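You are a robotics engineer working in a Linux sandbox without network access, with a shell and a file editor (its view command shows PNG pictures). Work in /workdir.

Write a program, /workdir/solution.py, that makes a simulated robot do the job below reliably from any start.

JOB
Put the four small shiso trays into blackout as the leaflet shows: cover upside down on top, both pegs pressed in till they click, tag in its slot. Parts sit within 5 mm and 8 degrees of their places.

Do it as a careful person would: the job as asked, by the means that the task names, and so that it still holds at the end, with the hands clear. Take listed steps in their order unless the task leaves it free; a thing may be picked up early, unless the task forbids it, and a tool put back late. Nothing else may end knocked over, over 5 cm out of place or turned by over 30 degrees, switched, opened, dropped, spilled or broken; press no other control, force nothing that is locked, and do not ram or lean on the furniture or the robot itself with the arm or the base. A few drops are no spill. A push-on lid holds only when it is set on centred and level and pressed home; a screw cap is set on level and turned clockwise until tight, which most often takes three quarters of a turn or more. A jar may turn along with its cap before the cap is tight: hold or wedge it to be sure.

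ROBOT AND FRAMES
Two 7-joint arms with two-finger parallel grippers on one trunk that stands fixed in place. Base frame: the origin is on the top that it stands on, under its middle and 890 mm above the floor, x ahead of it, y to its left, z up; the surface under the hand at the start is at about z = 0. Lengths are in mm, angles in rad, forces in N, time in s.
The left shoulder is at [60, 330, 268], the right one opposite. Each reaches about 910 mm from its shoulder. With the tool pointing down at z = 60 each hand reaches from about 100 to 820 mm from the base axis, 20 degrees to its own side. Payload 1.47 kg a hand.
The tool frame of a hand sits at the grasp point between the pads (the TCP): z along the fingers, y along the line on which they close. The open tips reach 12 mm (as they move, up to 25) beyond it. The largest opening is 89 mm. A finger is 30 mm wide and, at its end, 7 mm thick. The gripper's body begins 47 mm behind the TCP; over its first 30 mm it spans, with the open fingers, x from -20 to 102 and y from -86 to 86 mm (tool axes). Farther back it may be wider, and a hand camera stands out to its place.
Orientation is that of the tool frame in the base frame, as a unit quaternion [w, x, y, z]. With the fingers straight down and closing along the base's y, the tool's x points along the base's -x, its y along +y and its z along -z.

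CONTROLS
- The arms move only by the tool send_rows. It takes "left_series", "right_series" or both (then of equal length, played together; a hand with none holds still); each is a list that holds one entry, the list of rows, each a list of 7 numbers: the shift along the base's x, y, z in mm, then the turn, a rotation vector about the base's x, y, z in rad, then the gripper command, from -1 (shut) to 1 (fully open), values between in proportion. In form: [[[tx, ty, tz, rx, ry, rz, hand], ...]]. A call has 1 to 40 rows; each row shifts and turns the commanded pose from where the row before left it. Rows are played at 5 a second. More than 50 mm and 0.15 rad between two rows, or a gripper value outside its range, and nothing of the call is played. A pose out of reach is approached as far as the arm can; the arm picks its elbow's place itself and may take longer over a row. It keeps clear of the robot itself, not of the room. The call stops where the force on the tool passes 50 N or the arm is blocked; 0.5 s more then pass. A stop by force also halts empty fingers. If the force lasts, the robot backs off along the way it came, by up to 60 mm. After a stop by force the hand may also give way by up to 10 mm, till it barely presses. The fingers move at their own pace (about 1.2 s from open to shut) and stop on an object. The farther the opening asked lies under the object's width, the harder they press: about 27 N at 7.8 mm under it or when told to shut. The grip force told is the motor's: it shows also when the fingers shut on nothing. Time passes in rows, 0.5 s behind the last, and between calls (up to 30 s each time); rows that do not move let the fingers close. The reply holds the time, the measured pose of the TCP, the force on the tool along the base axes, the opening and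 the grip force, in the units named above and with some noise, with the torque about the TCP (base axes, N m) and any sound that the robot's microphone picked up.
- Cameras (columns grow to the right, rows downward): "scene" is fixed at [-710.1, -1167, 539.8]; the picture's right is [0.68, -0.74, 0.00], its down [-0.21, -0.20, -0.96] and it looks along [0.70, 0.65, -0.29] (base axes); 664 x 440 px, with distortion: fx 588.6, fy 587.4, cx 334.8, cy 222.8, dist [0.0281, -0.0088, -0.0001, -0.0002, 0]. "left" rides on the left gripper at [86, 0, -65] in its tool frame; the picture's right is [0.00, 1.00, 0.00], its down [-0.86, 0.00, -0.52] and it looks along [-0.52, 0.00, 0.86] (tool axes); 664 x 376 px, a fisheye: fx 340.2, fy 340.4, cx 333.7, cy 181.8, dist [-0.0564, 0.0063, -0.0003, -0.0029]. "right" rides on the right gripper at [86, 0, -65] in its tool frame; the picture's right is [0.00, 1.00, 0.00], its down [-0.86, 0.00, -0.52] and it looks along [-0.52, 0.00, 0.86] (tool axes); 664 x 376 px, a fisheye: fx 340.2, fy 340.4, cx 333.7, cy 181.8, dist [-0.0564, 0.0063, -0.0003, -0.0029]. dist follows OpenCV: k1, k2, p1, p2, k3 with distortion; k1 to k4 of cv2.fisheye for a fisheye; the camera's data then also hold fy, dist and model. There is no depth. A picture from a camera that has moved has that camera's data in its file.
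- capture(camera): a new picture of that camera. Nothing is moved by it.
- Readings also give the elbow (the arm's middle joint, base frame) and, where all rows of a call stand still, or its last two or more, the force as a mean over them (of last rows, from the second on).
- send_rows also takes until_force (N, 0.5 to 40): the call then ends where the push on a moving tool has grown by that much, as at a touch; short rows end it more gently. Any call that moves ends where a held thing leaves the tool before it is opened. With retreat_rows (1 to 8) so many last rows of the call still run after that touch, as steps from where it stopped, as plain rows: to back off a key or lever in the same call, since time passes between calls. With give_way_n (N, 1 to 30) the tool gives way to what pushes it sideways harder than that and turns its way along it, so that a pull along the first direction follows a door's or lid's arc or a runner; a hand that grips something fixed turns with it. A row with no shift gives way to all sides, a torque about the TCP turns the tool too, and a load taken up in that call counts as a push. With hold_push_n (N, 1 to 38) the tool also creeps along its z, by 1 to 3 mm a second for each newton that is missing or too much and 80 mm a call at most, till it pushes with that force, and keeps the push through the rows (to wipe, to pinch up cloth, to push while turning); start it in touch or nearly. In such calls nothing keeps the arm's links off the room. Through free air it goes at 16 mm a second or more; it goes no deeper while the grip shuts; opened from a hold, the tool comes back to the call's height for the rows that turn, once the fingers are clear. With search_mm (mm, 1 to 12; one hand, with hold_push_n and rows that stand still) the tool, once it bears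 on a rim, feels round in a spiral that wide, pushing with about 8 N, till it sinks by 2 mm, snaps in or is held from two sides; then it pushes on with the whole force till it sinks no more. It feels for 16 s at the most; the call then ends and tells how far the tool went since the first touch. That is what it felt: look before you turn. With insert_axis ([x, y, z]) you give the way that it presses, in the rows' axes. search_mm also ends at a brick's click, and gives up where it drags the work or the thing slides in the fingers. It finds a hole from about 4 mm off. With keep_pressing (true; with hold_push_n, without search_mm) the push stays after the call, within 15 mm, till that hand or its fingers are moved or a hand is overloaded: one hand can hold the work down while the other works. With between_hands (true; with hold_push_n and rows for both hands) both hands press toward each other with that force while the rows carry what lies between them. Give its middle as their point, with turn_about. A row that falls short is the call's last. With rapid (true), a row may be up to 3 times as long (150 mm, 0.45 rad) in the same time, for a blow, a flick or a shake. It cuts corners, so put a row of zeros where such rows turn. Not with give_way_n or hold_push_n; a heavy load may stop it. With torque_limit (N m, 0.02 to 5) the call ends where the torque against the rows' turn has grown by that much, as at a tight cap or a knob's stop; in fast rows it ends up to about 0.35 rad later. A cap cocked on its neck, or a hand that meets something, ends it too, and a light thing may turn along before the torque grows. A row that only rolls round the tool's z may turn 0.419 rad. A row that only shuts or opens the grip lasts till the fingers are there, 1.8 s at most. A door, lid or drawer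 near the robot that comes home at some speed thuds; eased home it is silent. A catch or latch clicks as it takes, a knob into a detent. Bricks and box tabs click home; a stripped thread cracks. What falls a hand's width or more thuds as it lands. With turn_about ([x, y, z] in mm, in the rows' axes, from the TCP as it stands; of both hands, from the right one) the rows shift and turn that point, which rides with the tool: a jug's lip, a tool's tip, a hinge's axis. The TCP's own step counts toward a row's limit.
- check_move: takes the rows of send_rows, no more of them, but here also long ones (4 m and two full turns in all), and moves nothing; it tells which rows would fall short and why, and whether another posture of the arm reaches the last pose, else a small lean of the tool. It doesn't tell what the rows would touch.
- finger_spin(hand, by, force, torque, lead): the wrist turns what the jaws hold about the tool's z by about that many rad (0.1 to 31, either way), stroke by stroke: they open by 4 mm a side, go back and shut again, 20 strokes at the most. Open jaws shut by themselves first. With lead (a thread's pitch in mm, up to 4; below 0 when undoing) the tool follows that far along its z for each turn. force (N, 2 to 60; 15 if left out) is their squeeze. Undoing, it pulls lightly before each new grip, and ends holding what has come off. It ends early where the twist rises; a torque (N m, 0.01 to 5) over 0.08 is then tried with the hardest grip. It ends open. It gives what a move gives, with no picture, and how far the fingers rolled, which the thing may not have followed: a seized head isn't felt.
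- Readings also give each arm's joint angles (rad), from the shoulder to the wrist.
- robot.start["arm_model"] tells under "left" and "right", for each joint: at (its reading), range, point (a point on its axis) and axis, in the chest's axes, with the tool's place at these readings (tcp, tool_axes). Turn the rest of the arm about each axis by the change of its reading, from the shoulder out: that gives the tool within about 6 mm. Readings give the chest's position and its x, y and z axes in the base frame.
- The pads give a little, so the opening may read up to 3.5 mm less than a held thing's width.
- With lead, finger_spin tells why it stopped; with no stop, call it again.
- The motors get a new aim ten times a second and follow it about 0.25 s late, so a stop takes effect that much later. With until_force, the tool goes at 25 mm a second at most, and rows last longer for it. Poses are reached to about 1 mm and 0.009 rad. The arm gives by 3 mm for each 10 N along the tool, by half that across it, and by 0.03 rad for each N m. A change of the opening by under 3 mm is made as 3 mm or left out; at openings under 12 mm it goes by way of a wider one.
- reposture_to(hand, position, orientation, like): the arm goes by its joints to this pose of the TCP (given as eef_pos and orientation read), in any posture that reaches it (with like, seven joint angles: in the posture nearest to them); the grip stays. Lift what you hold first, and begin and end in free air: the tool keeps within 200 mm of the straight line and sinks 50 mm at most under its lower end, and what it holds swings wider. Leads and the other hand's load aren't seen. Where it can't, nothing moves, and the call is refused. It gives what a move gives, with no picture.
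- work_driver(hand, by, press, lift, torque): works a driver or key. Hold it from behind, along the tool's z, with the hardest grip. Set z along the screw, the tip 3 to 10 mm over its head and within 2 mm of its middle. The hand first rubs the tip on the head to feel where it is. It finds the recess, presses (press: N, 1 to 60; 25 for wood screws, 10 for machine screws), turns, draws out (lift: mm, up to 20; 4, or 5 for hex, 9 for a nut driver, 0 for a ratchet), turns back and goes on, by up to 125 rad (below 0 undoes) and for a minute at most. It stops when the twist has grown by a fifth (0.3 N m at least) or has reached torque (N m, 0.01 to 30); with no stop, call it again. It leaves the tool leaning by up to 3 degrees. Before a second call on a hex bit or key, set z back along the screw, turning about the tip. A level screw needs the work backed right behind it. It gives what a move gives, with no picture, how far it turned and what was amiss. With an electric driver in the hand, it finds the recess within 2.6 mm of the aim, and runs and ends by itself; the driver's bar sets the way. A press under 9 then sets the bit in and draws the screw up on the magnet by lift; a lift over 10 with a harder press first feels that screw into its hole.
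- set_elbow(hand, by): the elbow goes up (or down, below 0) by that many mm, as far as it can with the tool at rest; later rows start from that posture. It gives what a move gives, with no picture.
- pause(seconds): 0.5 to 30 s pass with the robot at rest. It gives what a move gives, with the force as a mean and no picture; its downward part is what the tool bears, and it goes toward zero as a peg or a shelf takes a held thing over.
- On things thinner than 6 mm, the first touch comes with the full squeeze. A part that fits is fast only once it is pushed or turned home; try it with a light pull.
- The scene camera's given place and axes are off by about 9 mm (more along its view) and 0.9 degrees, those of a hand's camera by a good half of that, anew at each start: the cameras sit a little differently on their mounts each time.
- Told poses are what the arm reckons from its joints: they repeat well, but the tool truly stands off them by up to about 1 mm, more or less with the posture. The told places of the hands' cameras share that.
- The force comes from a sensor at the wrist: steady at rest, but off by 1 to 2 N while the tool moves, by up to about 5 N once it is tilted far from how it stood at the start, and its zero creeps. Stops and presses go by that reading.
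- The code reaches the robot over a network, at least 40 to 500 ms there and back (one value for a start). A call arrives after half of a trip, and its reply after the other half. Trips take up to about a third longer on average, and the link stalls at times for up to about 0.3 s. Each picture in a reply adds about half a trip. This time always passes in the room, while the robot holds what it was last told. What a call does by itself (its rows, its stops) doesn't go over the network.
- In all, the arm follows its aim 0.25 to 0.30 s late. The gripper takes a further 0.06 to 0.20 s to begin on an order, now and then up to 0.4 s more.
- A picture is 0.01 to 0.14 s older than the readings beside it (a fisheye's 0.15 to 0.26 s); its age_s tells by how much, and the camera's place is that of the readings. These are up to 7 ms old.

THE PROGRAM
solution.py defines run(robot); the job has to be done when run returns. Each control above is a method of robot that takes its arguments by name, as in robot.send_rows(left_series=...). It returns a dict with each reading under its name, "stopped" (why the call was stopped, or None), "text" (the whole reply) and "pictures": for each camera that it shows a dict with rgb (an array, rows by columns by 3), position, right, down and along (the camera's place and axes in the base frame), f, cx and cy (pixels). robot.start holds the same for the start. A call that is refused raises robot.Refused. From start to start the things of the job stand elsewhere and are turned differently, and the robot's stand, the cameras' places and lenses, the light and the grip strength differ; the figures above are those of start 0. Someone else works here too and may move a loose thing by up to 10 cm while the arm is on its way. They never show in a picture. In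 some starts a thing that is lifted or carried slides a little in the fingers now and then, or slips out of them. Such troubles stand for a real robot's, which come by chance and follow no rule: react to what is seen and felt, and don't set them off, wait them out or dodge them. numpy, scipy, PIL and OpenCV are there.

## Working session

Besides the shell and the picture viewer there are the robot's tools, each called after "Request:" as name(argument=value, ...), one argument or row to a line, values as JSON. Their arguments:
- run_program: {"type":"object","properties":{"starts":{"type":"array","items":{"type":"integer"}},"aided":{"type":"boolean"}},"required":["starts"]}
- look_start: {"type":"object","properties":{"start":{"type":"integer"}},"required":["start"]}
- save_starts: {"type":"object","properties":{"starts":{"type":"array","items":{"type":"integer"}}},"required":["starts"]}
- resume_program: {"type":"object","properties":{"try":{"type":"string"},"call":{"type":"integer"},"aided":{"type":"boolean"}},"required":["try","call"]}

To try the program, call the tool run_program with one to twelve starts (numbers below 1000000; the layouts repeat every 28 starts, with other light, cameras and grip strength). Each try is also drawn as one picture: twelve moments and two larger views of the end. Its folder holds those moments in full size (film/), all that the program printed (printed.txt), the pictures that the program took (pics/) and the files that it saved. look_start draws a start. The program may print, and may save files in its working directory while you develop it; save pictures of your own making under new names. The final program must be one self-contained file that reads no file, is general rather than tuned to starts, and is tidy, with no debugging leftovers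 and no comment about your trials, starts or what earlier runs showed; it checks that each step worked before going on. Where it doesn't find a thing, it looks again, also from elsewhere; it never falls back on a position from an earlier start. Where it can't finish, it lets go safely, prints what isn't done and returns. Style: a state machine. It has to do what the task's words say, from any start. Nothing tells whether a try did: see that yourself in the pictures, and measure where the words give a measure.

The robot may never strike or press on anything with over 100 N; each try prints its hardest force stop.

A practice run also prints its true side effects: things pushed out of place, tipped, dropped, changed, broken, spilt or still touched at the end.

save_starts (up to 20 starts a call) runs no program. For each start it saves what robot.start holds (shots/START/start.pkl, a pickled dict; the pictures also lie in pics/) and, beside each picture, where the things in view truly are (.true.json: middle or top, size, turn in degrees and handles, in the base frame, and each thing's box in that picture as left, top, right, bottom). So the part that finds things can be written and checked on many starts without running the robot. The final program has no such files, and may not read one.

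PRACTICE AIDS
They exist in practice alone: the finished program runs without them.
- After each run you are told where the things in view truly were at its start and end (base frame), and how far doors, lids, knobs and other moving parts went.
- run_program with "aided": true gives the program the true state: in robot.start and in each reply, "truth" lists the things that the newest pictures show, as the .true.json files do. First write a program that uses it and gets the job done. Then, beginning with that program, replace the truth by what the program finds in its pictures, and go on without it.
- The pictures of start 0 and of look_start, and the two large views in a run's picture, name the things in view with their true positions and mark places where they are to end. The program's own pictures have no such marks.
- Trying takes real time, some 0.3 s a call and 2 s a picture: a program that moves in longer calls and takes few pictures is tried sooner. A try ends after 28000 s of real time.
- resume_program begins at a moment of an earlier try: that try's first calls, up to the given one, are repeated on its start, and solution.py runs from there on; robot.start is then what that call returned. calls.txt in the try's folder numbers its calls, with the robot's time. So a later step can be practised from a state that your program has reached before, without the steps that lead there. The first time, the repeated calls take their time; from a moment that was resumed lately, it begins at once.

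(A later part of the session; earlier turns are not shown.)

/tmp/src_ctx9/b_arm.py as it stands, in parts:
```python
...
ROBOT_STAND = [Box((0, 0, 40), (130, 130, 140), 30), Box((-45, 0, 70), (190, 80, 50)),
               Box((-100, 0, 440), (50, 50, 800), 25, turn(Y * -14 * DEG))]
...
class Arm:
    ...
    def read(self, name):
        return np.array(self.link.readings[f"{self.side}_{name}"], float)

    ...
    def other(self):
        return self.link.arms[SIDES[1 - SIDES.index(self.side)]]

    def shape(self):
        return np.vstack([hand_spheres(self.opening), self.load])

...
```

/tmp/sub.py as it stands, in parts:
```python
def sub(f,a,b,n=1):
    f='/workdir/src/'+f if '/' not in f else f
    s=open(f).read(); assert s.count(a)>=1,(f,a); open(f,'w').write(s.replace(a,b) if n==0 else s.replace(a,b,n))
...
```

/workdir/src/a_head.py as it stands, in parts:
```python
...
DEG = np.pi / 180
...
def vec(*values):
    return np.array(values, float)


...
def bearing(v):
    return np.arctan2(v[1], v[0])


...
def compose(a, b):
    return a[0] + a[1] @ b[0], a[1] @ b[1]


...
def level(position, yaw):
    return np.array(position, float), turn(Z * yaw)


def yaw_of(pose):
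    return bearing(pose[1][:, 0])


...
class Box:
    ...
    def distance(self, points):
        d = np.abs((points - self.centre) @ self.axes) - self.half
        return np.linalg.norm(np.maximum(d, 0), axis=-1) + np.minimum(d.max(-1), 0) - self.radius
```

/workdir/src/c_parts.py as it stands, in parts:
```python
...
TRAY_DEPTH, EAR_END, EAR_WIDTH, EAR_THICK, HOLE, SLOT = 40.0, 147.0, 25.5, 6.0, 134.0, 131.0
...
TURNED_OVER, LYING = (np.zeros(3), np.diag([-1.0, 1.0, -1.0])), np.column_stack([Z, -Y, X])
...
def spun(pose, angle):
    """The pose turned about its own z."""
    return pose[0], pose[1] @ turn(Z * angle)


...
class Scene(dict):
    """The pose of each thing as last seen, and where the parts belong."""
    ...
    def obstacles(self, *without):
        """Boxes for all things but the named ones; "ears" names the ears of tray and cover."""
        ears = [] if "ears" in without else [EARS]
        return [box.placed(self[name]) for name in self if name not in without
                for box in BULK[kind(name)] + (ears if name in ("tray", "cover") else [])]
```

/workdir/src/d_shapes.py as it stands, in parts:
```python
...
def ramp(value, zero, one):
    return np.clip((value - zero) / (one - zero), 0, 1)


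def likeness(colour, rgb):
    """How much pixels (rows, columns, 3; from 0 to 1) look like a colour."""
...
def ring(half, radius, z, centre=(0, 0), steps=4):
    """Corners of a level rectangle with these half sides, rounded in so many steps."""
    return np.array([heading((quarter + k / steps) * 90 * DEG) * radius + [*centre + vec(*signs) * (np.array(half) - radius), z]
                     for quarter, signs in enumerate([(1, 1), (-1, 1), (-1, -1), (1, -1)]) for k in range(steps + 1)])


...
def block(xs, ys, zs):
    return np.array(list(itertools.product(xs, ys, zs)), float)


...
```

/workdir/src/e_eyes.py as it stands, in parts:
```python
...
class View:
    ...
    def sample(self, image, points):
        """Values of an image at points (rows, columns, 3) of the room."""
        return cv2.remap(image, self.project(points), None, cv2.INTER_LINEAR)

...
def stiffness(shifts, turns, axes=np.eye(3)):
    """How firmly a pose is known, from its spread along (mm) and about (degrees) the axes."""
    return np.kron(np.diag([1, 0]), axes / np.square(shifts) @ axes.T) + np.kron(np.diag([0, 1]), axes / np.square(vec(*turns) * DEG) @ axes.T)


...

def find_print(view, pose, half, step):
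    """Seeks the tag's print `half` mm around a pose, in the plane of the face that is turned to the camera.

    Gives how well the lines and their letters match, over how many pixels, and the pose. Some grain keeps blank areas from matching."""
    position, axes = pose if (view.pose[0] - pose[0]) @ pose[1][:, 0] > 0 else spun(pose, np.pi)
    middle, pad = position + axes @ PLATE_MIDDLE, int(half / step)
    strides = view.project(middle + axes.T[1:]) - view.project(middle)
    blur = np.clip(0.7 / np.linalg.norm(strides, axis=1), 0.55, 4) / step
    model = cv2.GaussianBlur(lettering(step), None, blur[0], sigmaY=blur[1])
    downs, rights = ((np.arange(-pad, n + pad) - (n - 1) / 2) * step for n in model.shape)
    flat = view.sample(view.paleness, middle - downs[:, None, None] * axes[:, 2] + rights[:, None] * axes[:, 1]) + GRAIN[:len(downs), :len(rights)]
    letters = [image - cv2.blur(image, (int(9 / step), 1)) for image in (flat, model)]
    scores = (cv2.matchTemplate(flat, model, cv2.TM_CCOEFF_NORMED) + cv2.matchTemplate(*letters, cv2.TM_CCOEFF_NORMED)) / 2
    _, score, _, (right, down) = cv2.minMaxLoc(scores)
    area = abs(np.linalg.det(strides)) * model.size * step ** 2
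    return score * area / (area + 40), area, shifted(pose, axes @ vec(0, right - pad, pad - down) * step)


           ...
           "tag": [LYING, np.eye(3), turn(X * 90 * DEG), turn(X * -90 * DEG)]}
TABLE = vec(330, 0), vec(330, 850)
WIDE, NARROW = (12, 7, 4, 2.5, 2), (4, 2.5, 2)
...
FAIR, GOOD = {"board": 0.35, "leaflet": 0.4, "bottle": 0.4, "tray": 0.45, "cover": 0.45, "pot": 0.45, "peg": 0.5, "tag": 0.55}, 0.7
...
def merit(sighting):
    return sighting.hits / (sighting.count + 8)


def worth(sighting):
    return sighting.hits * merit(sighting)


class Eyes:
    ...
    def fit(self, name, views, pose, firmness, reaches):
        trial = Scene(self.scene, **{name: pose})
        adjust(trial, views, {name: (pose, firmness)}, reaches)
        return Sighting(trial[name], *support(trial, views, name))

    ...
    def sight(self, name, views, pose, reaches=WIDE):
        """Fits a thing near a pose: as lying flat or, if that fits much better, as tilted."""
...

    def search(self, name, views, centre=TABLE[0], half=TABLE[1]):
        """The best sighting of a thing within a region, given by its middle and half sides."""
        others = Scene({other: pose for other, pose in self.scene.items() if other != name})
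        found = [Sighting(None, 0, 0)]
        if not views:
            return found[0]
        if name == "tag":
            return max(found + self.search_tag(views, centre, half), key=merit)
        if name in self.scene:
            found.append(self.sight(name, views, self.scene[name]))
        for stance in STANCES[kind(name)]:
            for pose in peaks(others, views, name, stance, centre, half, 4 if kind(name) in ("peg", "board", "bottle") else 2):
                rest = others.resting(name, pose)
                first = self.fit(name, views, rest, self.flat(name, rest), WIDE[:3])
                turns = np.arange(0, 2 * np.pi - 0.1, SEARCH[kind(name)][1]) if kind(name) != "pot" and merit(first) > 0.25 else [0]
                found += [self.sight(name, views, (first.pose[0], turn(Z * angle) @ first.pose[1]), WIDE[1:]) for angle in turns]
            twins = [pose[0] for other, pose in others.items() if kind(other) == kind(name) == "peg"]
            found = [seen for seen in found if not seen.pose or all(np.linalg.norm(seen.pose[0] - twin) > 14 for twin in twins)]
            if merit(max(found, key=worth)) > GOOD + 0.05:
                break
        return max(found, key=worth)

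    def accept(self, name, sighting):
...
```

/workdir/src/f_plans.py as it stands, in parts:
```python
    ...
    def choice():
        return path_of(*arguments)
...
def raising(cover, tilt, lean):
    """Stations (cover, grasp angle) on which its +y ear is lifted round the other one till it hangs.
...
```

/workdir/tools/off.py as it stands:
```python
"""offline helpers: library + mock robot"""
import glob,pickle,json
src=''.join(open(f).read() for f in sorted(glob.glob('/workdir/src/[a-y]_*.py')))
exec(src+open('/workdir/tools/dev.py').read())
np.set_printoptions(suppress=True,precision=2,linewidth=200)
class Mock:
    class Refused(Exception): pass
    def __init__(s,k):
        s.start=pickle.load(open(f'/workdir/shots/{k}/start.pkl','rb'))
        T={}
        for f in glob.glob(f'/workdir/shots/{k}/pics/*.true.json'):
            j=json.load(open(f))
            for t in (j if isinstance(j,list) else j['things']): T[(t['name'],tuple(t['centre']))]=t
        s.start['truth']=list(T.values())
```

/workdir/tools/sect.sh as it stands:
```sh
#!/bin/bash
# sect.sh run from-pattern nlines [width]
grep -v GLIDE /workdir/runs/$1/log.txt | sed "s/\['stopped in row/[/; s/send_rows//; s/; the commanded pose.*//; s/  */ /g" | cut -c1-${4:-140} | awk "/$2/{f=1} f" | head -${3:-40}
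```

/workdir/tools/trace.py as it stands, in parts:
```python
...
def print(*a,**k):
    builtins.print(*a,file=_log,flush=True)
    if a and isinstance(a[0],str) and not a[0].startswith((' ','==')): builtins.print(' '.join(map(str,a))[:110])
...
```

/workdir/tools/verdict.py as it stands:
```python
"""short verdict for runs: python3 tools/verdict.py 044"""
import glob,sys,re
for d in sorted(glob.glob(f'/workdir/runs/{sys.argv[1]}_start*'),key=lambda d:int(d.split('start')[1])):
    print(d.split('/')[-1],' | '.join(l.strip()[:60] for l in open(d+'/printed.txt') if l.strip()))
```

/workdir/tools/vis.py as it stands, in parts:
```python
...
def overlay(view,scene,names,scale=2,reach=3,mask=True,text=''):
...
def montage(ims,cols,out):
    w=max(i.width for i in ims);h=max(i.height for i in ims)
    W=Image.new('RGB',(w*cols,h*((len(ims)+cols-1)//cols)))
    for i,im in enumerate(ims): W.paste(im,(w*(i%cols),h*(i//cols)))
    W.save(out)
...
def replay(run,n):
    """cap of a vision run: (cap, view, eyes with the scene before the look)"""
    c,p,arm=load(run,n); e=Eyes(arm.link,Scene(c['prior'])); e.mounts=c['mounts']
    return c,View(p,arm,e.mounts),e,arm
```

```bash
cd /workdir && python3 tools/verdict.py 046 | cut -c1-400; tools/sect.sh 046_start68 "== lay_cover" 400 170 | grep -v "head pan" | head -50
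```

```text
046_start68 seat_pot: stopped in row 6 (left hand): the held thing left  | lay_cover: stopped in row 30 (right hand): the held thing le | lay_cover: stopped in row 9 (right hand): the held thing lef | Not done: cover, peg 1, peg 2, tag
046_start69 seat_pot: the fingers missed purple, 0 mm apart | The blackout set is complete.
046_start70 The blackout set is complete.
046_start71 The blackout set is complete.
046_start72 The blackout set is complete.
046_start73 lay_cover: stopped in row 3 (right hand): the held thing lef | Not done: cover, peg 1, peg 2, tag
046_start74 seat_pot: stopped in row 7 (left hand): the held thing left  | seat_pot: stopped in row 5 (left hand): the held thing left  | seat_pot: stopped in row 5 (left hand): the held thing left  | The blackout set is complete.
046_start75 seat_pot: the fingers missed pink, 0 mm apart | The blackout set is complete.
046_start76 seat_pot: stopped in row 5 (left hand): the held thing left  | The blackout set is complete.
046_start77 seat_pot: stopped in row 5 (left hand): the held thing left  | seat_pot: stopped in row 4 (right hand): the held thing left | insert_tag: stopped (right hand): the held thing left the to | place_tag: no way to take tag | place_tag: no way to take tag | place_tag: no way to take tag | place_tag: no way to take tag | place_tag: no way to take tag | place_tag: no way to take tag | place_t
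046_start78 seat_pot: stopped in row 4 (right hand): the held thing left | peg_to_tray: stopped (right hand): the held thing left the t | The blackout set is complete.
046_start79 The blackout set is complete.
== lay_cover cover 406.7
 plan right 4.2 tilt 55 args [1.0, -0.35, 0.0, 0.96, 1.0, 0.0, 0.0, 0.0]
 see 32 cover [289.4, -515.7, 48.3] yaw 160 tilt 0 ERR [-0.7, -0.8, 0.3] ttilt 0 moved 0.5
lay_cover: stopped in row 30 (right hand): the held thing left the tool
== recover cover 440.0
== find_again cover 443.9
 plan right 0.3 tilt 25 args [4.71, 0.0]
 plan right 0.3 tilt 20 args [0.09, 0.79]
 plan right 0.9 tilt 20 args [3.3, 0.79]
 plan right 0.5 tilt 20 args [5.46, 0.79]
 plan right 0.3 tilt 20 args [7.63, 0.79]
 plan right 0.4 tilt 20 args [10.84, 0.79]
 plan left 0.5 tilt 25 args [4.71, 0.0]
 plan left 0.2 tilt 25 args [4.71, 0.0]
 plan left 0.7 tilt 25 args [2.44, 0.0]
 plan left 0.6 tilt 25 args [4.71, 0.0]
 plan left 0.3 tilt 25 args [-0.7, 0.0]
 plan right 0.4 tilt 25 args [-1.57, 0.0]
 plan right 0.1 tilt 25 args [-1.57, 0.0]
 plan right 0.6 tilt 25 args [-0.7, 0.0]
 plan right 0.3 tilt 25 args [-1.57, 0.0]
 plan right 0.6 tilt 25 args [2.79, 0.0]
 found 48 True 0.55 1318 cover [224.4, -697.5, 41.4] yaw 160 tilt 4 ERR [-0.6, -0.2, 0.5] ttilt 3
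== lay_cover cover 615.3
 plan right 4.4 tilt 52 args [1.0, -0.35, 3.14, 0.96, 1.0, 0.0, 0.0, 0.0]
 see 49 cover [224.4, -697.5, 41.4] yaw 160 tilt 4 ERR [-0.6, -0.2, 0.5] ttilt 3 moved 0.0
== gauge_hang cover 660.5
lay_cover: stopped in row 9 (right hand): the held thing left the tool
== recover cover 662.8
== find_again cover 666.8
 plan left 0.3 tilt 25 args [4.71, 0.0]
 plan right 0.3 tilt 20 args [0.87, 0.79]
 plan left 0.3 tilt 20 args [3.39, 0.79]
 plan right 0.3 tilt 20 args [6.25, 0.79]
 plan right 0.2 tilt 20 args [8.41, 0.79]
 plan right 0.4 tilt 20 args [11.27, 0.79]
 plan left 0.3 tilt 25 args [5.93, 0.0]
 plan left 0.2 tilt 25 args [5.59, 0.0]
 plan left 0.2 tilt 25 args [4.36, 0.0]
 plan left 0.8 tilt 25 args [5.24, 0.0]
 plan left 0.5 tilt 25 args [0.52, 0.0]
 plan right 0.3 tilt 25 args [-0.7, 0.0]
 plan right 0.2 tilt 25 args [-0.35, 0.0]
 plan right 0.2 tilt 25 args [0.87, 0.0]
 plan right 0.5 tilt 25 args [-0.7, 0.0]
 plan right 1.1 tilt 15 args [4.36, 0.17]
 found 65 False 0.15 2362 cover
== find_again cover 848.8
 plan left 0.3 tilt 25 args [3.93, 0.0]
 plan right 0.3 tilt 20 args [0.96, 0.79]
```

```bash
cd /workdir && tools/sect.sh 046_start73 "== lay_cover" 30 170; echo; tools/sect.sh 046_start77 "== place_tag" 30 170; grep -h "left the tool" runs/04[2-6]_start*/printed.txt | cut -c1-12 | sort | uniq -c
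```

```text
== lay_cover cover 399.1
 plan right 2.5 tilt 55 args [1.0, 0.52, 0.0, 0.96, -1.0, 0.0, 0.17, 0.0]
 see 33 cover [243.4, -68.8, 48.0] yaw -96 tilt 0 ERR [-0.6, -0.7, 0.0] ttilt 0 moved 0.4
 right 5 429.6 [386.5, -84.0, 59.2] F [-0.5, 0.4, -0.5] w 39.6 []
 right 442.5 [199.7, -64.8, 385.9] F [0.0, 0.5, 0.5] w 0.0 [ 3 (right hand): the held thing left the tool
lay_cover: stopped in row 3 (right hand): the held thing left the tool
== recover cover 442.5
== find_again cover 446.3
 plan right 0.2 tilt 25 args [5.5, 0.0]
 plan right 0.3 tilt 20 args [0.44, 0.79]
 plan right 0.3 tilt 20 args [2.6, 0.79]
 plan right 0.3 tilt 20 args [5.81, 0.79]
 plan right 0.2 tilt 20 args [7.98, 0.79]
 plan left 0.4 tilt 20 args [10.84, 0.79]
 plan left 1.0 tilt 15 args [4.71, 0.17]
 plan left 0.1 tilt 25 args [4.71, 0.0]
 plan left 0.7 tilt 25 args [2.79, 0.0]
 plan left 0.6 tilt 25 args [4.71, 0.0]
 plan left 0.3 tilt 25 args [-0.7, 0.0]
 plan right 0.4 tilt 25 args [-1.57, 0.0]
 plan right 0.1 tilt 25 args [-1.57, 0.0]
 plan right 0.6 tilt 25 args [-0.7, 0.0]
 plan right 0.3 tilt 25 args [-1.57, 0.0]
 plan right 0.6 tilt 25 args [2.44, 0.0]
 found 49 False 0.23 1233 cover
== find_again cover 612.6
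 plan right 0.2 tilt 25 args [3.14, 0.0]
 plan right 0.3 tilt 20 args [1.22, 0.79]
 plan left 0.4 tilt 20 args [3.39, 0.79]
 plan left 0.3 tilt 20 args [6.25, 0.79]

== place_tag tag 716.6
== insert_tag tag 716.6
 plan right 0.8 tilt 20 args [2.0, 3.14]
 see 48 board [313.9, -197.0, 8.0] yaw -1 tilt 0 moved 1.2
 see 48 tag [184.6, 206.0, 12.0] yaw -1 tilt 0 ERR [0.6, -1.0, -0.0] ttilt 0 moved 0.9
 right 5 734.5 [184.4, 200.9, 77.8] F [0.0, 0.2, 0.5] w 14.0 []
 reposture_to right 740.6 [195.3, 148.2, 153.8] F [0.7, -0.3, 0.1] w 0.0 ['stopped (right hand): the held thing left the tool
insert_tag: stopped (right hand): the held thing left the tool
== recover tag 740.6
== find_again tag 744.3
 plan right 0.2 tilt 25 args [1.57, 0.0]
 found 49 True 0.88 92 tag [183.8, 192.5, 9.7] yaw -171 tilt 102 ERR [-0.7, -0.3, -6.4] ttilt 102
== place_tag tag 751.1
place_tag: no way to take tag
== recover tag 751.1
 plan right 0.3 tilt 25 args [0.79, 0.0]
 see 50 tag [185.5, 191.2, 1.6] yaw 165 tilt 90 ERR [0.2, -1.4, -9.5] ttilt 102 moved 8.4
== place_tag tag 762.9
place_tag: no way to take tag
== recover tag 762.9
 plan right 0.1 tilt 25 args [0.79, 0.0]
 see 51 tag [185.3, 191.5, 1.8] yaw 165 tilt 91 ERR [0.0, -1.1, -9.5] ttilt 102 moved 0.5
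== place_tag tag 773.3
place_tag: no way to take tag
== recover tag 773.3
 plan right 0.2 tilt 25 args [0.79, 0.0]
 see 52 tag [185.6, 191.7, 1.9] yaw 168 tilt 91 ERR [0.4, -1.0, -9.4] ttilt 102 moved 0.4
== place_tag tag 783.5
place_tag: no way to take tag
== recover tag 783.5
      1 insert_tag: 
      4 lay_cover: s
      2 peg_to_tray:
     10 seat_pot: st
      2 shift_part: 
```

```bash
cd /workdir && for d in runs/04[0-6]_start*; do grep -v "GLIDE\|head pan" $d/log.txt | grep -B1 -E "^      (send_rows|reposture_to).*left the tool" | sed "s/\['stopped in row/[/; s/send_rows//; s/; the commanded pose.*//; s/  */ /g; s/(.*hand).*//" | cut -c1-110 | tr '\n' '|' | sed "s/--|/\n   /g" | sed "s|^|${d#runs/} |" | grep -v "^$"; done 2>/dev/null | head -60; cat tools/exp_drop.py; grep -m2 "head pan" runs/046_start68/log.txt | cut -c1-300
```

```text
040_start36  right 5 486.4 [192.1, -15.4, 39.4] F [0.5, 0.4, -1.7] w 43.7 []| reposture_to right 493.4 [346.7, -243.0, 149.9] F [0.0, 0.3, -1.3] w 0.0 ['stopped |
040_start36     right 5 638.0 [206.2, 41.8, 39.3] F [-0.8, 0.0, 0.4] w 43.9 []| reposture_to right 651.2 [274.1, -412.4, 106.6] F [0.3, 0.5, -1.8] w 0.0 ['stopped |
040_start37  right 5 163.8 [421.9, 55.0, 81.0] F [-0.3, -0.1, -0.1] w 43.7 []| right 167.1 [422.3, 55.1, 167.9] F [-0.3, 0.1, 0.0] w 0.0 [ 4 |
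040_start37     right 5 190.5 [424.9, 51.5, 81.3] F [-0.1, 0.0, -0.3] w 44.1 []| right 193.8 [425.3, 50.7, 166.5] F [-0.2, -0.1, -0.6] w 0.0 [ 4 |
040_start37     right 5 216.8 [425.8, 52.0, 81.3] F [-0.2, 0.1, -0.2] w 44.1 []| right 221.7 [355.2, -37.5, 172.7] F [-0.2, -0.2, -0.3] w 0.0 [ 4 |
040_start38  right 5 207.6 [421.6, 54.4, 80.7] F [-0.1, 0.3, -0.1] w 43.7 []| right 212.0 [422.7, 54.3, 173.2] F [0.2, 0.0, 0.0] w 0.0 ['heard: thud', 'stopped in row 6 |
040_start38     right 5 428.1 [234.4, -567.1, 60.1] F [1.9, 3.6, -1.5] w 39.9 []| right 434.2 [366.7, -570.0, 264.1] F [2.1, 3.7, -1.6] w 0.0 [ 15 |
040_start38     left 5 737.1 [274.1, 61.9, 37.5] F [-0.9, 1.4, 1.2] w 26.5 []| reposture_to left 744.5 [283.9, 49.4, 110.2] F [-0.7, 1.0, 1.1] w 0.0 ['stopped |
040_start38     right 5 785.7 [266.3, 78.3, 38.1] F [0.5, 0.3, 1.4] w 26.0 []| reposture_to right 792.1 [235.9, 126.0, 146.2] F [-0.3, -1.1, 1.2] w 0.0 ['heard: thud', 'stopped |
040_start38     right 5 823.5 [248.6, 89.4, 35.2] F [-0.1, 0.1, 0.4] w 25.6 []| right 827.6 [248.9, 88.5, 99.9] F [0.0, 0.0, 0.3] w 0.0 [ 7 |
041_start40  left 5 230.7 [415.5, 129.7, 80.8] F [0.4, 0.0, -0.1] w 43.7 []| left 234.7 [415.7, 128.7, 173.1] F [0.2, -0.4, -0.3] w 0.0 [ 6 |
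041_start41  left 5 220.3 [411.4, 111.0, 81.8] F [0.0, 0.2, 0.0] w 43.9 []| left 223.5 [411.1, 111.0, 173.3] F [-0.2, 0.2, -0.1] w 0.0 [ 6 |
042_start46  right 5 677.6 [177.6, 91.4, 35.1] F [0.3, 0.2, 0.1] w 26.0 []| right 681.5 [177.2, 90.7, 100.5] F [0.1, 0.0, -0.1] w 0.0 [ 6 |
042_start49  right 5 494.2 [218.0, 98.3, 34.9] F [0.7, 0.3, 0.9] w 45.1 []| reposture_to right 499.8 [231.1, 83.3, 101.3] F [0.7, 0.3, 0.6] w 0.0 ['stopped |
042_start53  left 5 606.3 [187.5, 520.7, 60.3] F [-0.4, -0.5, 0.3] w 25.9 []| reposture_to left 613.9 [385.5, 301.9, 159.2] F [-0.5, -0.2, 0.2] w 0.0 ['heard: thud', 'stopped |
042_start54  right 5 390.6 [470.2, -560.6, 60.4] F [0.3, 0.1, 0.1] w 39.2 []| right 402.4 [320.2, -435.6, 336.8] F [0.2, -0.1, 0.0] w 0.0 [ 6 |
044_start67  right 5 232.2 [423.6, 54.7, 80.9] F [0.3, 0.2, -0.4] w 43.7 []| right 236.1 [422.8, 55.3, 173.9] F [0.1, 0.2, 0.0] w 0.0 [ 6 |
044_start67     right 5 362.2 [285.6, 195.0, 81.1] F [-0.1, -0.1, -0.2] w 43.7 []| right 366.2 [285.2, 194.5, 174.0] F [-0.3, 0.4, 0.3] w 0.0 [ 6 |
046_start73  right 5 429.6 [386.5, -84.0, 59.2] F [-0.5, 0.4, -0.5] w 39.6 []| right 442.5 [199.7, -64.8, 385.9] F [0.0, 0.5, 0.5] w 0.0 [ 3 |
046_start74  left 5 254.0 [539.7, 299.6, 72.6] F [0.0, -0.1, 0.3] w 43.5 []| left 257.9 [539.1, 298.7, 173.0] F [-0.2, -0.1, -0.2] w 0.0 [ 7 |
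046_start74     left 5 279.6 [561.5, 305.3, 73.5] F [0.0, 0.2, 0.2] w 44.1 []| left 283.4 [561.0, 304.3, 171.9] F [-0.3, 0.2, -0.1] w 0.0 [ 5 |
046_start74     left 5 390.6 [285.3, 154.5, 81.2] F [-0.1, 0.1, 0.5] w 43.5 []| left 394.0 [285.9, 154.8, 174.2] F [-0.2, 0.1, 0.2] w 0.0 [ 5 |
046_start76  left 5 220.3 [547.4, 331.1, 73.1] F [0.2, 0.2, 0.2] w 43.7 []| left 223.6 [546.6, 330.6, 153.2] F [0.0, 0.2, 0.0] w 0.0 [ 5 |
046_start77  left 5 249.2 [474.8, 227.7, 81.5] F [-0.3, 0.3, 0.2] w 43.5 []| left 252.9 [475.2, 227.5, 171.9] F [-0.2, 0.5, 0.2] w 0.0 [ 5 |
046_start77     right 5 324.1 [282.5, 198.8, 81.3] F [0.2, 0.1, 0.3] w 43.3 []| right 327.9 [281.9, 199.3, 166.9] F [0.0, 0.0, -0.2] w 0.0 [ 4 |
046_start77     right 5 734.5 [184.4, 200.9, 77.8] F [0.0, 0.2, 0.5] w 14.0 []| reposture_to right 740.6 [195.3, 148.2, 153.8] F [0.7, -0.3, 0.1] w 0.0 ['stopped |
046_start78  right 5 180.5 [423.0, 55.1, 81.3] F [0.3, 0.3, 0.0] w 43.7 []| right 183.6 [422.6, 54.5, 166.7] F [0.4, -0.2, -0.3] w 0.0 [ 4 |
046_start78     right 5 540.3 [289.7, -372.1, 38.3] F [0.0, 0.3, 0.6] w 25.9 []| reposture_to right 546.1 [257.1, -386.8, 98.6] F [0.6, 0.6, 0.2] w 0.0 ['stopped |

def drop(job,name,rng):
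    sc=job.scene
    for _ in range(20):
        a=sc.holder()[0] if name=='tag' else sc.rack(1)[0]; b=sc.slot()[0] if name=='tag' else sc.hole(rng.choice([1,-1]))[0]
        p=a+(b-a)*rng.uniform(0,1)+rng.normal(0,30,3)+X*30; p[2]=rng.uniform(105,150)
        goal=(p,turn(Z*rng.uniform(0,6.28))@turn(rng.normal(0,.12,3)))
        job.part=name; job.pairs=job.planner.upright(name,lambda:goal)
        if job.pairs: break
    else: return False
    place=job.fetch(); job.carry(place.path[1]); place.arm.grip(place.opening); place.arm.load=NO_LOAD; job.trail=[]
    sc[name]=goal; job.lost.add(name); job.done-={name,'all'}; job.tries.clear(); job.link.rest(1)
    r=job.link.robot.capture(camera='scene')
    print('DROP',name,p.round().tolist(),[(t['centre'],t['yaw'],t['tilt']) for t in r.get('truth',[]) if ('crop tag' if name=='tag' else 'rim peg') in t['name']])
    return True
def run(robot):
    globals().update(MOST_TRIES=5)
    job=traced(Job(robot)); job.run(); rng=np.random.default_rng(int(abs(job.scene['tray'][0][1])*100))
    job.raise_hands=job.choose
    for i in range(5):
        if 'tag' not in job.done: break
        try:
            if not drop(job,'tag',rng): break
        except Trouble as e:
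            print('drop failed',e); job.lost.add('tag'); job.done-={'tag','all'}; job.trail=[]
        job.run()
      send_rows left  1.3 [409.1, 399.0, 359.8] F [-0.2, -0.1, 0.2] w 88.8 ['head pan, tilt: [-0.346, 1.115]']
      send_rows right  2.9 [461.9, -16.0, 360.3] F [0.1, -0.1, -0.2] w 88.8 ['head pan, tilt: [-0.346, 1.115]']
```

```bash
cd /workdir && cat tools/vis.py; cat /tmp/sub.py; ls runs/046_start68 | head -5; ls runs/046_start68/cap_* | wc -l;  ls runs/046_start73/cap_* | wc -l; df -h /workdir | tail -1
```

```text
"""offline vision helpers"""
import os; os.environ['OMP_NUM_THREADS']='1'
exec(open('/workdir/tools/off.py').read())
from PIL import Image, ImageDraw
_mock={}
def load(run,n):
    c=pickle.load(open(f'/workdir/runs/{run}/cap_{n:03d}.pkl','rb'))
    k=int(run.split('start')[1])%28
    link=Link(_mock.setdefault(k,Mock(k))); link.readings=c['state']
    side,p=list(c['pictures'].items())[0]; arm=link.arms[side]; arm.asked=c['asked']
    return c,p,arm
def fresh(): return {s:level([0,0,0],0) for s in SIDES}
def truth_scene(run):
    return true_scene(type('L',(),dict(readings=Mock(int(run.split('start')[1])%28).start)))
def overlay(view,scene,names,scale=2,reach=3,mask=True,text=''):
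    img=view.rgb.copy()
    if mask: img=img*(0.75+0.25*view.clear[...,None])+(1-view.clear[...,None])*vec(0.0,0.12,0.2)
    im=Image.fromarray((img*255).clip(0,255).astype(np.uint8)).resize((int(664*scale),int(376*scale)),Image.BICUBIC); d=ImageDraw.Draw(im)
    for n in names:
        if n not in scene or n not in SHAPES: continue
        e=view.edges(scene,n,reach)
        if not len(e.points): continue
        for p,o,s in zip((view.project(e.points)+.5)*scale,e.offsets,e.strengths):
            d.rectangle([p[0]-.6,p[1]-.6,p[0]+.6,p[1]+.6],fill=(0,255,255) if s>.5 and abs(o)<1.2 else (255,0,0) if s>.5 else (120,0,255))
    im=im.rotate(180); ImageDraw.Draw(im).text((3,3),text,fill=(255,255,0)); return im
def montage(ims,cols,out):
    w=max(i.width for i in ims);h=max(i.height for i in ims)
    W=Image.new('RGB',(w*cols,h*((len(ims)+cols-1)//cols)))
    for i,im in enumerate(ims): W.paste(im,(w*(i%cols),h*(i//cols)))
    W.save(out)
RUNS=[f'033_start{k}' for k in range(6)]+[f'036_start{k}' for k in (6,7,9,10,12,14,15)]
def zoom(view,scene,name,half=45,scale=4,draw=True,text=''):
    c=view.project(scene[name][0]+scene[name][1][:,2]*(25 if name=='tag' else 0))
    x0,y0=int(c[0]-half),int(c[1]-half)
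    im=Image.fromarray((view.rgb*255).astype(np.uint8)).crop((x0,y0,x0+2*half,y0+2*half)).resize((2*half*scale,)*2,Image.BICUBIC); d=ImageDraw.Draw(im)
    if draw:
        e=view.edges(scene,name,3)
        if len(e.points):
          for p,o,s in zip((view.project(e.points)+.5-[x0,y0])*scale,e.offsets,e.strengths):
            d.rectangle([p[0]-.6,p[1]-.6,p[0]+.6,p[1]+.6],fill=(0,255,255) if s>.5 and abs(o)<1.2 else (255,0,0) if s>.5 else (120,0,255))
    im=im.rotate(180); ImageDraw.Draw(im).text((3,3),text,fill=(255,255,0)); return im
def replay(run,n):
    """cap of a vision run: (cap, view, eyes with the scene before the look)"""
    c,p,arm=load(run,n); e=Eyes(arm.link,Scene(c['prior'])); e.mounts=c['mounts']
    return c,View(p,arm,e.mounts),e,arm
def sub(f,a,b,n=1):
    f='/workdir/src/'+f if '/' not in f else f
    s=open(f).read(); assert s.count(a)>=1,(f,a); open(f,'w').write(s.replace(a,b) if n==0 else s.replace(a,b,n))
def cut(f,a,b,new):
    """replace from start of a up to start of b"""
    f='/workdir/src/'+f if '/' not in f else f
    s=open(f).read(); i=s.index(a); j=s.index(b,i) if b else len(s); open(f,'w').write(s[:i]+new+s[j:])
calls.txt
cap_001.pkl
cap_002.pkl
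cap_003.pkl
cap_004.pkl
177
177
/dev/vda        252G  7.1G   75G   9% /
```

```bash
cd /workdir && cat > /tmp/v1.py <<'E'
exec(open('/workdir/tools/vis.py').read())
ims=[]
for run,ns in (('046_start68',range(50,56)),('046_start73',range(34,40))):
    for n in ns:
        c,v,e,arm=replay(run,n); ims.append(overlay(v,e.scene,[],scale=0.66,text=f'{run} {n}'))
    print([t for t in c['truth'] if 'cover' in t['name']])
montage(ims,3,'/workdir/view/m.png')
E
python3 /tmp/v1.py
```

```text
[{'name': 'square cover tray', 'centre': [397.0, -219.0, 63.0], 'size': [294.0, 240.0, 40.0], 'yaw': 79.0, 'tilt': 22, 'foot_top_z': [-5.0, 130.0]}]
[{'name': 'square cover tray', 'centre': [126.0, -57.0, 78.0], 'size': [294.0, 240.0, 40.0], 'yaw': 172.0, 'tilt': 159, 'foot_top_z': [-2.0, 157.0]}]
```

View /workdir/view/m.png

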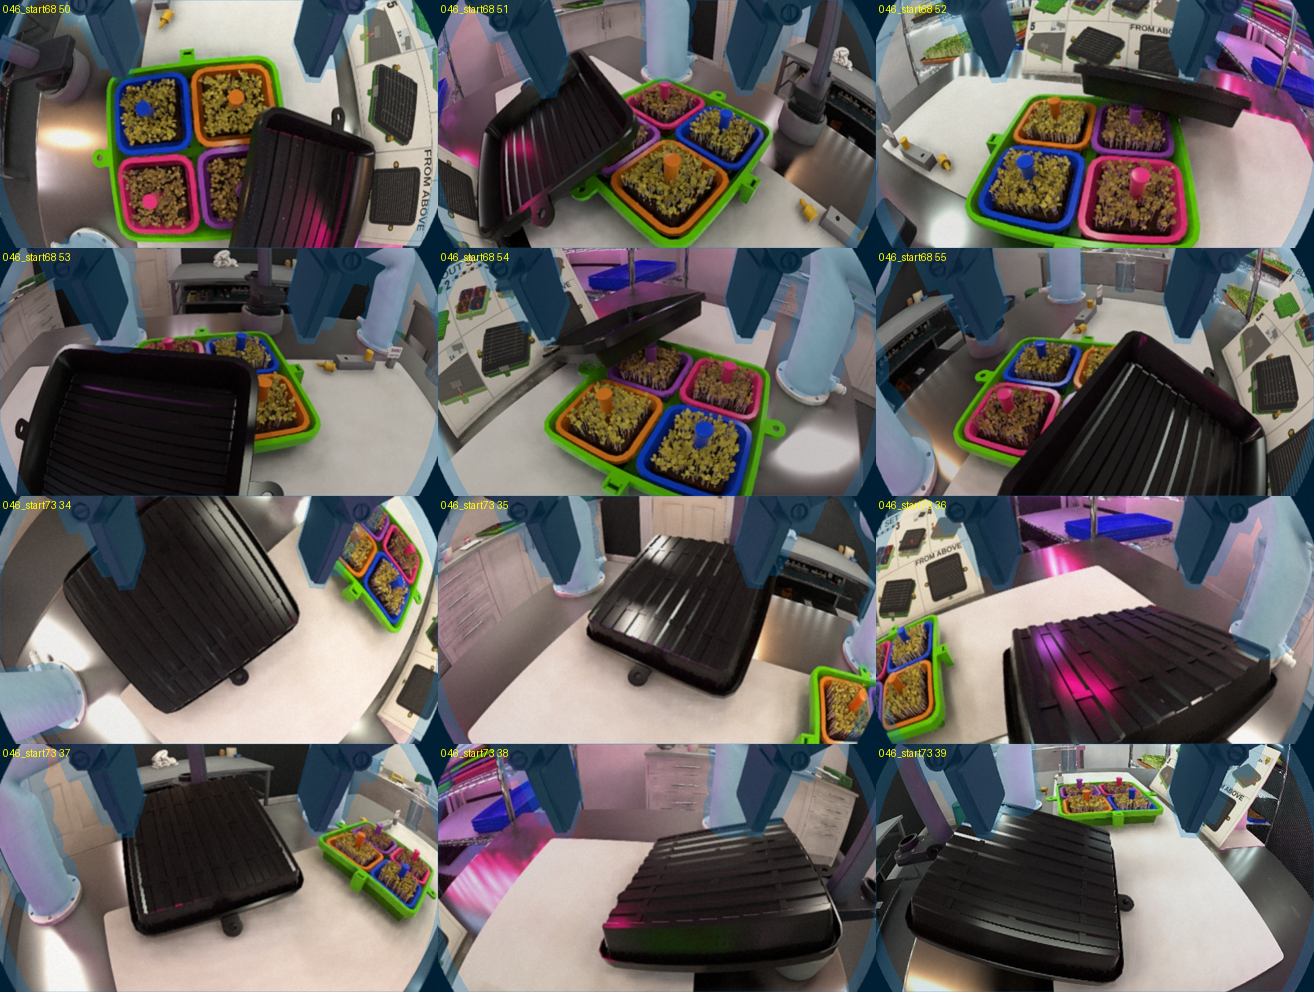

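```bash
cd /workdir
cp -r src /tmp/src_ctx11 && cat tools/off.py | head -50; cat > /tmp/slab.py <<'E'
def dark_slabs(views, centre, half, rng):
    """Poses of any tilt in which the cover fills a part of the room that is dark in all views, with lighter room around its rim."""
    step, low = 12, vec(*centre - vec(*half) - 150, -12)
    cells = np.moveaxis(np.indices([*((vec(*half) + 150) * 2 // step).astype(int), 28]), 0, -1)
    sums = 0
    for view in views:
        dark = ramp(likeness("black", cv2.morphologyEx(view.rgb, cv2.MORPH_OPEN, np.ones((7, 7)))), 0.9, 1.7)
        sums += view.sample(np.dstack([dark, np.ones_like(dark)]) * view.clear[..., None], low + step * cells.reshape(len(cells), -1, 3))
    volume = np.pad(((sums[..., 0] / (sums[..., 1] + 0.2)) ** 3).reshape(cells.shape[:3])[1:-1, 1:-1, 1:-1], 1)
    inside = np.vstack([ring(110, 20, 14), ring(97, 10, -14), block(range(-80, 81, 40), (-110, -55, 0, 55, 110), (0,))])
    outside = np.vstack([ring(135, 25, 14), block((-135, 135), (-60, 0, 60), (14,)), block((-60, 60), (-135, 135), (14,))])
    points, weights = np.vstack([inside, outside]), np.r_[np.full(len(inside), 1 / len(inside)), np.full(len(outside), -0.5 / len(outside))]

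    def score(positions, rotations):
        at = ((positions[:, None] - low + points @ rotations.as_matrix().transpose(0, 2, 1)) / step).round().astype(int)
        return volume[tuple(np.moveaxis(np.clip(at, 0, np.array(volume.shape) - 1), -1, 0))] @ weights

    odds = volume.ravel().astype(float) ** 2 + 1e-9
    positions = low + step * cells.reshape(-1, 3)[rng.choice(len(odds), 20000, p=odds / odds.sum())]
    rotations = Rotation.random(len(positions), rng)
    best = np.argsort(-score(positions, rotations))[:60]
    for spread in np.geomspace(25, 3, 10):
        sisters = np.repeat(best, 80)
        noise = rng.normal(0, spread, (2, len(sisters), 3)) * (np.arange(len(sisters)) % 80 > 0)[:, None]
        positions, rotations = positions[sisters] + noise[0], Rotation.from_rotvec(noise[1] / 120) * rotations[sisters]
        scores = score(positions, rotations)
        best = np.arange(0, len(sisters), 80) + scores.reshape(-1, 80).argmax(1)
    return [((positions[k], rotations[k].as_matrix()), scores[k]) for k in best[np.argsort(-scores[best])]]
E
cat > /tmp/v2.py <<'E'
exec(open('/workdir/tools/vis.py').read()); exec(open('/tmp/slab.py').read())
import time
for run,ns in (('046_start68',range(50,56)),('046_start68',range(50,66)),('046_start73',range(34,40)),('046_start73',range(34,50)),('046_start68',range(33,39)),('046_start68',range(33,49))):
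    R=[replay(run,n) for n in ns]; views=[r[1] for r in R]; e=R[0][2]
    T=[t for r in R for t in r[0]['truth'] if 'cover' in t['name']][0]
    t0=time.time(); out=dark_slabs(views,e.scene['cover'][0][:2],(300,300),np.random.default_rng(0))
    print(run,len(views),T['centre'],T['yaw'],T['tilt'],round(time.time()-t0,1))
    for p,s in out[:60:12]: print('   ',p[0].round(),round(np.arccos(p[1][2,2])/DEG),round(yaw_of(p)/DEG),round(s,2))
E
python3 /tmp/v2.py
```

```text
"""offline helpers: library + mock robot"""
import glob,pickle,json
src=''.join(open(f).read() for f in sorted(glob.glob('/workdir/src/[a-y]_*.py')))
exec(src+open('/workdir/tools/dev.py').read())
np.set_printoptions(suppress=True,precision=2,linewidth=200)
class Mock:
    class Refused(Exception): pass
    def __init__(s,k):
        s.start=pickle.load(open(f'/workdir/shots/{k}/start.pkl','rb'))
        T={}
        for f in glob.glob(f'/workdir/shots/{k}/pics/*.true.json'):
            j=json.load(open(f))
            for t in (j if isinstance(j,list) else j['things']): T[(t['name'],tuple(t['centre']))]=t
        s.start['truth']=list(T.values())
046_start68 6 [397.0, -219.0, 63.0] 79.0 22 0.4
    [ 410. -223.   57.] 154 -9 0.72
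    [ 405. -228.   57.] 154 -10 0.7
    [ 402. -223.   50.] 32 -4 0.69
    [ 425. -248.   59.] 154 148 0.65
    [ 445. -179.   57.] 155 103 0.57
046_start68 16 [397.0, -219.0, 63.0] 79.0 22 0.4
    [ 400. -220.   55.] 27 82 0.81
    [ 399. -215.   62.] 24 -12 0.8
    [ 406. -220.   57.] 155 -99 0.78
    [ 423. -240.   63.] 15 -111 0.63
    [ 439. -181.   76.] 13 100 0.54
046_start73 6 [127.0, -57.0, 78.0] 172.0 159 0.3
    [ 62. -36.  46.] 161 45 0.63
    [  7. -11.  46.] 7 65 0.58
    [ 74. -37.  36.] 169 134 0.55
    [118. -36. 120.] 91 -20 0.53
    [ 81. -40. 109.] 66 21 0.49
046_start73 16 [127.0, -57.0, 78.0] 172.0 159 0.4
    [110. -53.  48.] 15 84 0.68
    [115. -57.  58.] 160 177 0.62
    [ 83. -62.  48.] 151 57 0.57
    [ 82. -63.  36.] 11 109 0.55
    [ 79. -79.  31.] 165 60 0.52
046_start68 6 [225.0, -696.0, 21.0] 70.0 3 0.3
    [ 225. -687.   25.] 5 159 0.7
    [ 191. -692.   18.] 172 175 0.59
    [ 703. -388.  121.] 67 -137 0.5
    [ 653. -420.  157.] 165 171 0.47
    [ 672. -367.  144.] 101 26 0.46
046_start68 16 [225.0, -696.0, 21.0] 70.0 3 0.4
    [ 225. -692.   25.] 6 -18 0.76
    [ 223. -689.   32.] 171 167 0.6
    [ 675. -416.  172.] 62 -96 0.5
    [ 642. -515.  246.] 33 -117 0.47
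    [ 661. -402.  132.] 118 -91 0.42
```

```bash
cd /workdir && cat > /tmp/v3.py <<'E'
exec(open('/workdir/tools/vis.py').read()); exec(open('/tmp/slab.py').read())
ims=[]
for run,ns in (('046_start68',range(50,56)),('046_start73',range(34,40))):
    for n in ns:
        c,view,e,arm=replay(run,n)
        dark = ramp(likeness("black", cv2.morphologyEx(view.rgb, cv2.MORPH_OPEN, np.ones((9, 9)))), 0.9, 1.7)
        ims.append(Image.fromarray((np.dstack([dark*view.clear,dark*view.clear,np.maximum(dark,1-view.clear)])*255).astype(np.uint8)).resize((332,188)).rotate(180))
montage(ims,3,'/workdir/view/m.png')
E
python3 /tmp/v3.py
```

```text
(no output)
```

View /workdir/view/m.png

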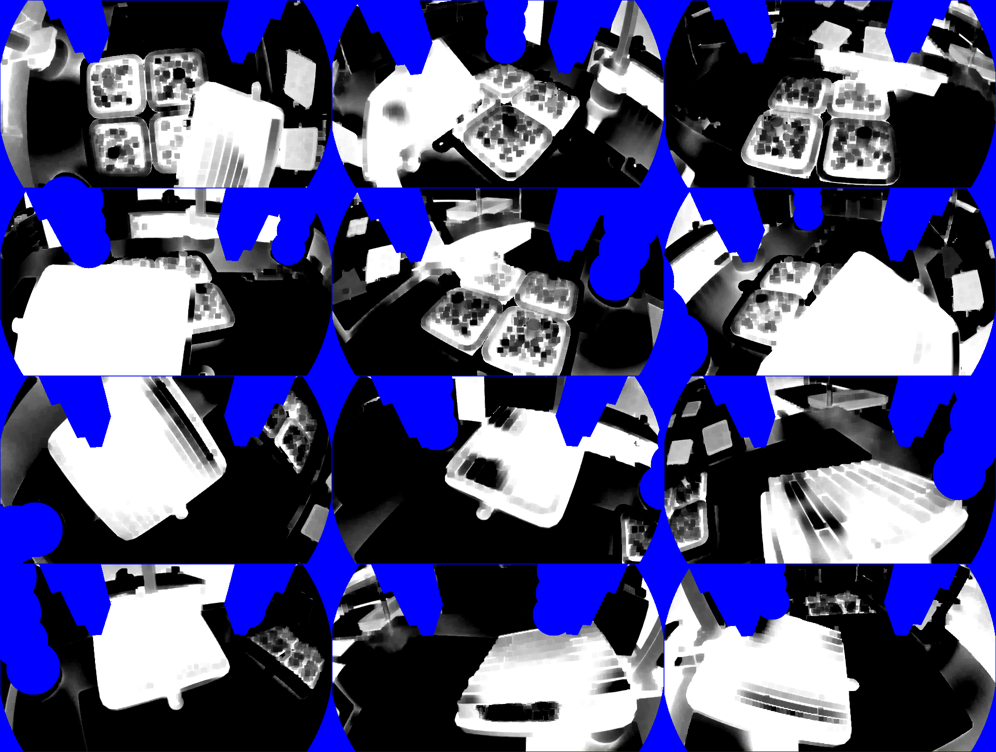

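```bash
cd /workdir && cat > /tmp/e1.py <<'E'
exec(open('/tmp/sub.py').read())
sub('e_eyes.py','''def find_print(view''','''def dark_room(views, obstacles, low, counts):
    """For the cells of a grid from `low` up: how surely each is dark in all views, without being within a known thing."""
    cells = low + CELL * np.moveaxis(np.indices(counts), 0, -1)
    sums = 0
    for view in views:
        dark = ramp(np.log(cv2.morphologyEx(view.rgb.max(2), cv2.MORPH_OPEN, np.ones((7, 7))) + 0.12), -0.7, -1.3)
        sums += view.sample(np.dstack([dark, np.ones_like(dark)]) * view.clear[..., None], cells.reshape(len(cells), -1, 3))
    free = np.all([box.distance(cells) > 0 for box in obstacles], 0)
    return np.pad(((sums[..., 0] / (sums[..., 1] + 0.2)).reshape(counts) ** 3 * free)[1:-1, 1:-1, 1:-1], 1)


def dark_slabs(scene, views, centre, half, count):
    """Poses of any tilt in which the cover fills dark room and has lighter room round its rim; found by random climbs."""
    low, rng = vec(*centre - half - 150, -CELL), np.random.default_rng(len(views))
    room = dark_room(views, scene.obstacles() + ROBOT_STAND, low, (*((half + 150) * 2 // CELL).astype(int), 28))
    inside = np.vstack([ring(110, 20, 14), ring(97, 10, -14), block(range(-80, 81, 40), range(-110, 111, 55), [0])])
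    outside = np.vstack([ring(135, 25, 14), block((-135, 135), (-60, 0, 60), [14]), block((-60, 60), (-135, 135), [14])])

    def darkness(points):
        cells = ((positions[:, None] - low + points @ rotations.as_matrix().transpose(0, 2, 1)) / CELL).round().astype(int)
        return room.ravel()[np.ravel_multi_index(cells.T, room.shape, mode="clip")].mean(0)

    odds = room.ravel().astype(float) ** 2 + 1e-9
    positions = low + CELL * np.column_stack(np.unravel_index(rng.choice(room.size, 20000, p=odds / odds.sum()), room.shape))
    rotations = Rotation.random(len(positions), rng)
    best = np.argsort(darkness(outside) / 2 - darkness(inside))[:60]
    for spread in np.geomspace(25, 3, 10):
        kin, strays = np.repeat(best, 80), rng.normal(0, spread, (2, 60 * 80, 3))
        strays[:, ::80] = 0
        positions, rotations = positions[kin] + strays[0], Rotation.from_rotvec(strays[1] / 120) * rotations[kin]
        scores = darkness(inside) - darkness(outside) / 2
        best = sorted(np.arange(0, len(kin), 80) + scores.reshape(60, 80).argmax(1), key=lambda k: -scores[k])
    found = []
    for pose in zip(positions[best], rotations[best].as_matrix()):
        if all(np.linalg.norm(pose[0] - other[0]) > 20 or np.abs(pose[1].T @ other[1]).max(0).min() < 0.97 for other in found):
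            found.append(pose)
    return [compose(pose, level(Z * TRAY_DEPTH / 2, 0)) for pose in found[:count]]


def find_print(view''')
sub('e_eyes.py','''TABLE = vec(330, 0), vec(330, 850)''','''TABLE, CELL = (vec(330, 0), vec(330, 850)), 12''')
sub('e_eyes.py','''    def search(self, name, views,''','''    def search_tilted(self, scene, views, centre, half):
        """Sightings of the cover wherever it leans, with either side up and its ears either way."""
        loose, over = stiffness((20, 20, 20), (12, 12, 12)), (Z * -TRAY_DEPTH, TURNED_OVER[1])
        firsts = [self.fit("cover", views, pose, loose, (24, 16, 10, 6, 4)) for pose in dark_slabs(scene, views, vec(*centre), vec(*half), 8)]
        return [self.fit("cover", views, spun(pose, quarter), loose, (16, *WIDE)) for first in sorted(firsts, key=worth)[-2:]
                for pose in (first.pose, compose(first.pose, over)) for quarter in (0, 90 * DEG)]

    def search(self, name, views,''')
sub('e_eyes.py','''                break
        return max(found, key=worth)''','''                break
        if name == "cover" and len(views) > 2 and merit(max(found, key=worth)) < GOOD:
            found += [self.sight(name, views, max(self.search_tilted(others, views, centre, half), key=worth).pose, NARROW)]
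        return max(found, key=worth)''')
E
python3 /tmp/e1.py; cat > /tmp/v2.py <<'E'
exec(open('/workdir/tools/vis.py').read())
import time
for run,ns in (('046_start68',range(50,56)),('046_start68',range(50,66)),('046_start73',range(34,40)),('046_start73',range(34,50)),('046_start68',range(33,39))):
    R=[replay(run,n) for n in ns]; views=[r[1] for r in R]; e=R[0][2]
    T=[t for r in R for t in r[0]['truth'] if 'cover' in t['name']][0]
    t0=time.time(); others=Scene({k:v for k,v in e.scene.items() if k!='cover'})
    print(run,len(views),T['centre'],T['yaw'],T['tilt'])
    def d(p): return f"{(p[0]-p[1][:,2]*20).round()} tilt {np.arccos(p[1][2,2])/DEG:.0f} ear {bearing(p[1][:,1])/DEG%180:.0f}"
    for p in dark_slabs(others,views,e.scene['cover'][0][:2],vec(300,300),4): print('   slab',d(p))
    for s in sorted(e.search_tilted(others,views,e.scene['cover'][0][:2],(300,300)),key=worth)[::-1][:4]: print('   fit',d(s.pose),round(merit(s),2),round(worth(s)))
    print(round(time.time()-t0,1))
E
python3 /tmp/v2.py
```

```text
046_start68 6 [397.0, -219.0, 63.0] 79.0 22
   slab [ 395. -217.   58.] tilt 24 ear 83
   slab [ 380. -233.   62.] tilt 151 ear 73
   slab [ 387. -240.   64.] tilt 11 ear 61
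   slab [ 405. -232.   50.] tilt 148 ear 153
   fit [ 396. -220.   63.] tilt 22 ear 79 0.58 355
   fit [ 396. -220.   63.] tilt 22 ear 79 0.58 355
   fit [ 396. -220.   63.] tilt 22 ear 168 0.48 243
   fit [ 396. -220.   63.] tilt 22 ear 168 0.48 243
3.8
046_start68 16 [397.0, -219.0, 63.0] 79.0 22
   slab [ 396. -217.   59.] tilt 24 ear 83
   slab [ 364. -223.  165.] tilt 84 ear 128
   slab [ 446. -179.   63.] tilt 157 ear 12
   slab [ 414. -202.   58.] tilt 24 ear 64
   fit [ 397. -219.   63.] tilt 22 ear 79 0.64 832
   fit [ 397. -219.   63.] tilt 22 ear 79 0.64 826
   fit [ 396. -219.   63.] tilt 22 ear 169 0.53 540
   fit [ 398. -218.   62.] tilt 22 ear 167 0.4 316
6.8
046_start73 6 [127.0, -57.0, 78.0] 172.0 159
   slab [-102.  218.   52.] tilt 158 ear 143
   slab [-73. 217.  48.] tilt 151 ear 141
   slab [-102.  216.   45.] tilt 17 ear 66
   slab [-103.  179.   52.] tilt 161 ear 23
   fit [127. -57.  78.] tilt 159 ear 172 0.66 546
   fit [127. -57.  78.] tilt 159 ear 80 0.52 353
   fit [118. -54.  60.] tilt 24 ear 173 0.23 70
   fit [123. -53.  64.] tilt 22 ear 80 0.19 46
2.7
046_start73 16 [127.0, -57.0, 78.0] 172.0 159
   slab [123. -52.  61.] tilt 26 ear 78
   slab [122. -57.  69.] tilt 149 ear 161
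   slab [ 92. -61.  44.] tilt 153 ear 59
   slab [122. -56.  36.] tilt 11 ear 78
   fit [127. -57.  78.] tilt 159 ear 172 0.71 1096
   fit [127. -57.  78.] tilt 159 ear 172 0.71 1094
   fit [127. -57.  78.] tilt 159 ear 80 0.59 761
   fit [127. -57.  78.] tilt 159 ear 80 0.59 756
5.8
046_start68 6 [225.0, -696.0, 21.0] 70.0 3
   slab [ 225. -690.   24.] tilt 4 ear 71
   slab [ 193. -693.   18.] tilt 175 ear 86
   slab [ 188. -682.   29.] tilt 8 ear 12
   slab [ 231. -710.   30.] tilt 172 ear 82
   fit [ 224. -696.   21.] tilt 3 ear 70 0.52 153
   fit [ 224. -696.   21.] tilt 3 ear 70 0.51 152
   fit [ 224. -696.   21.] tilt 3 ear 160 0.42 105
   fit [ 224. -696.   21.] tilt 3 ear 160 0.42 104
2.6
```

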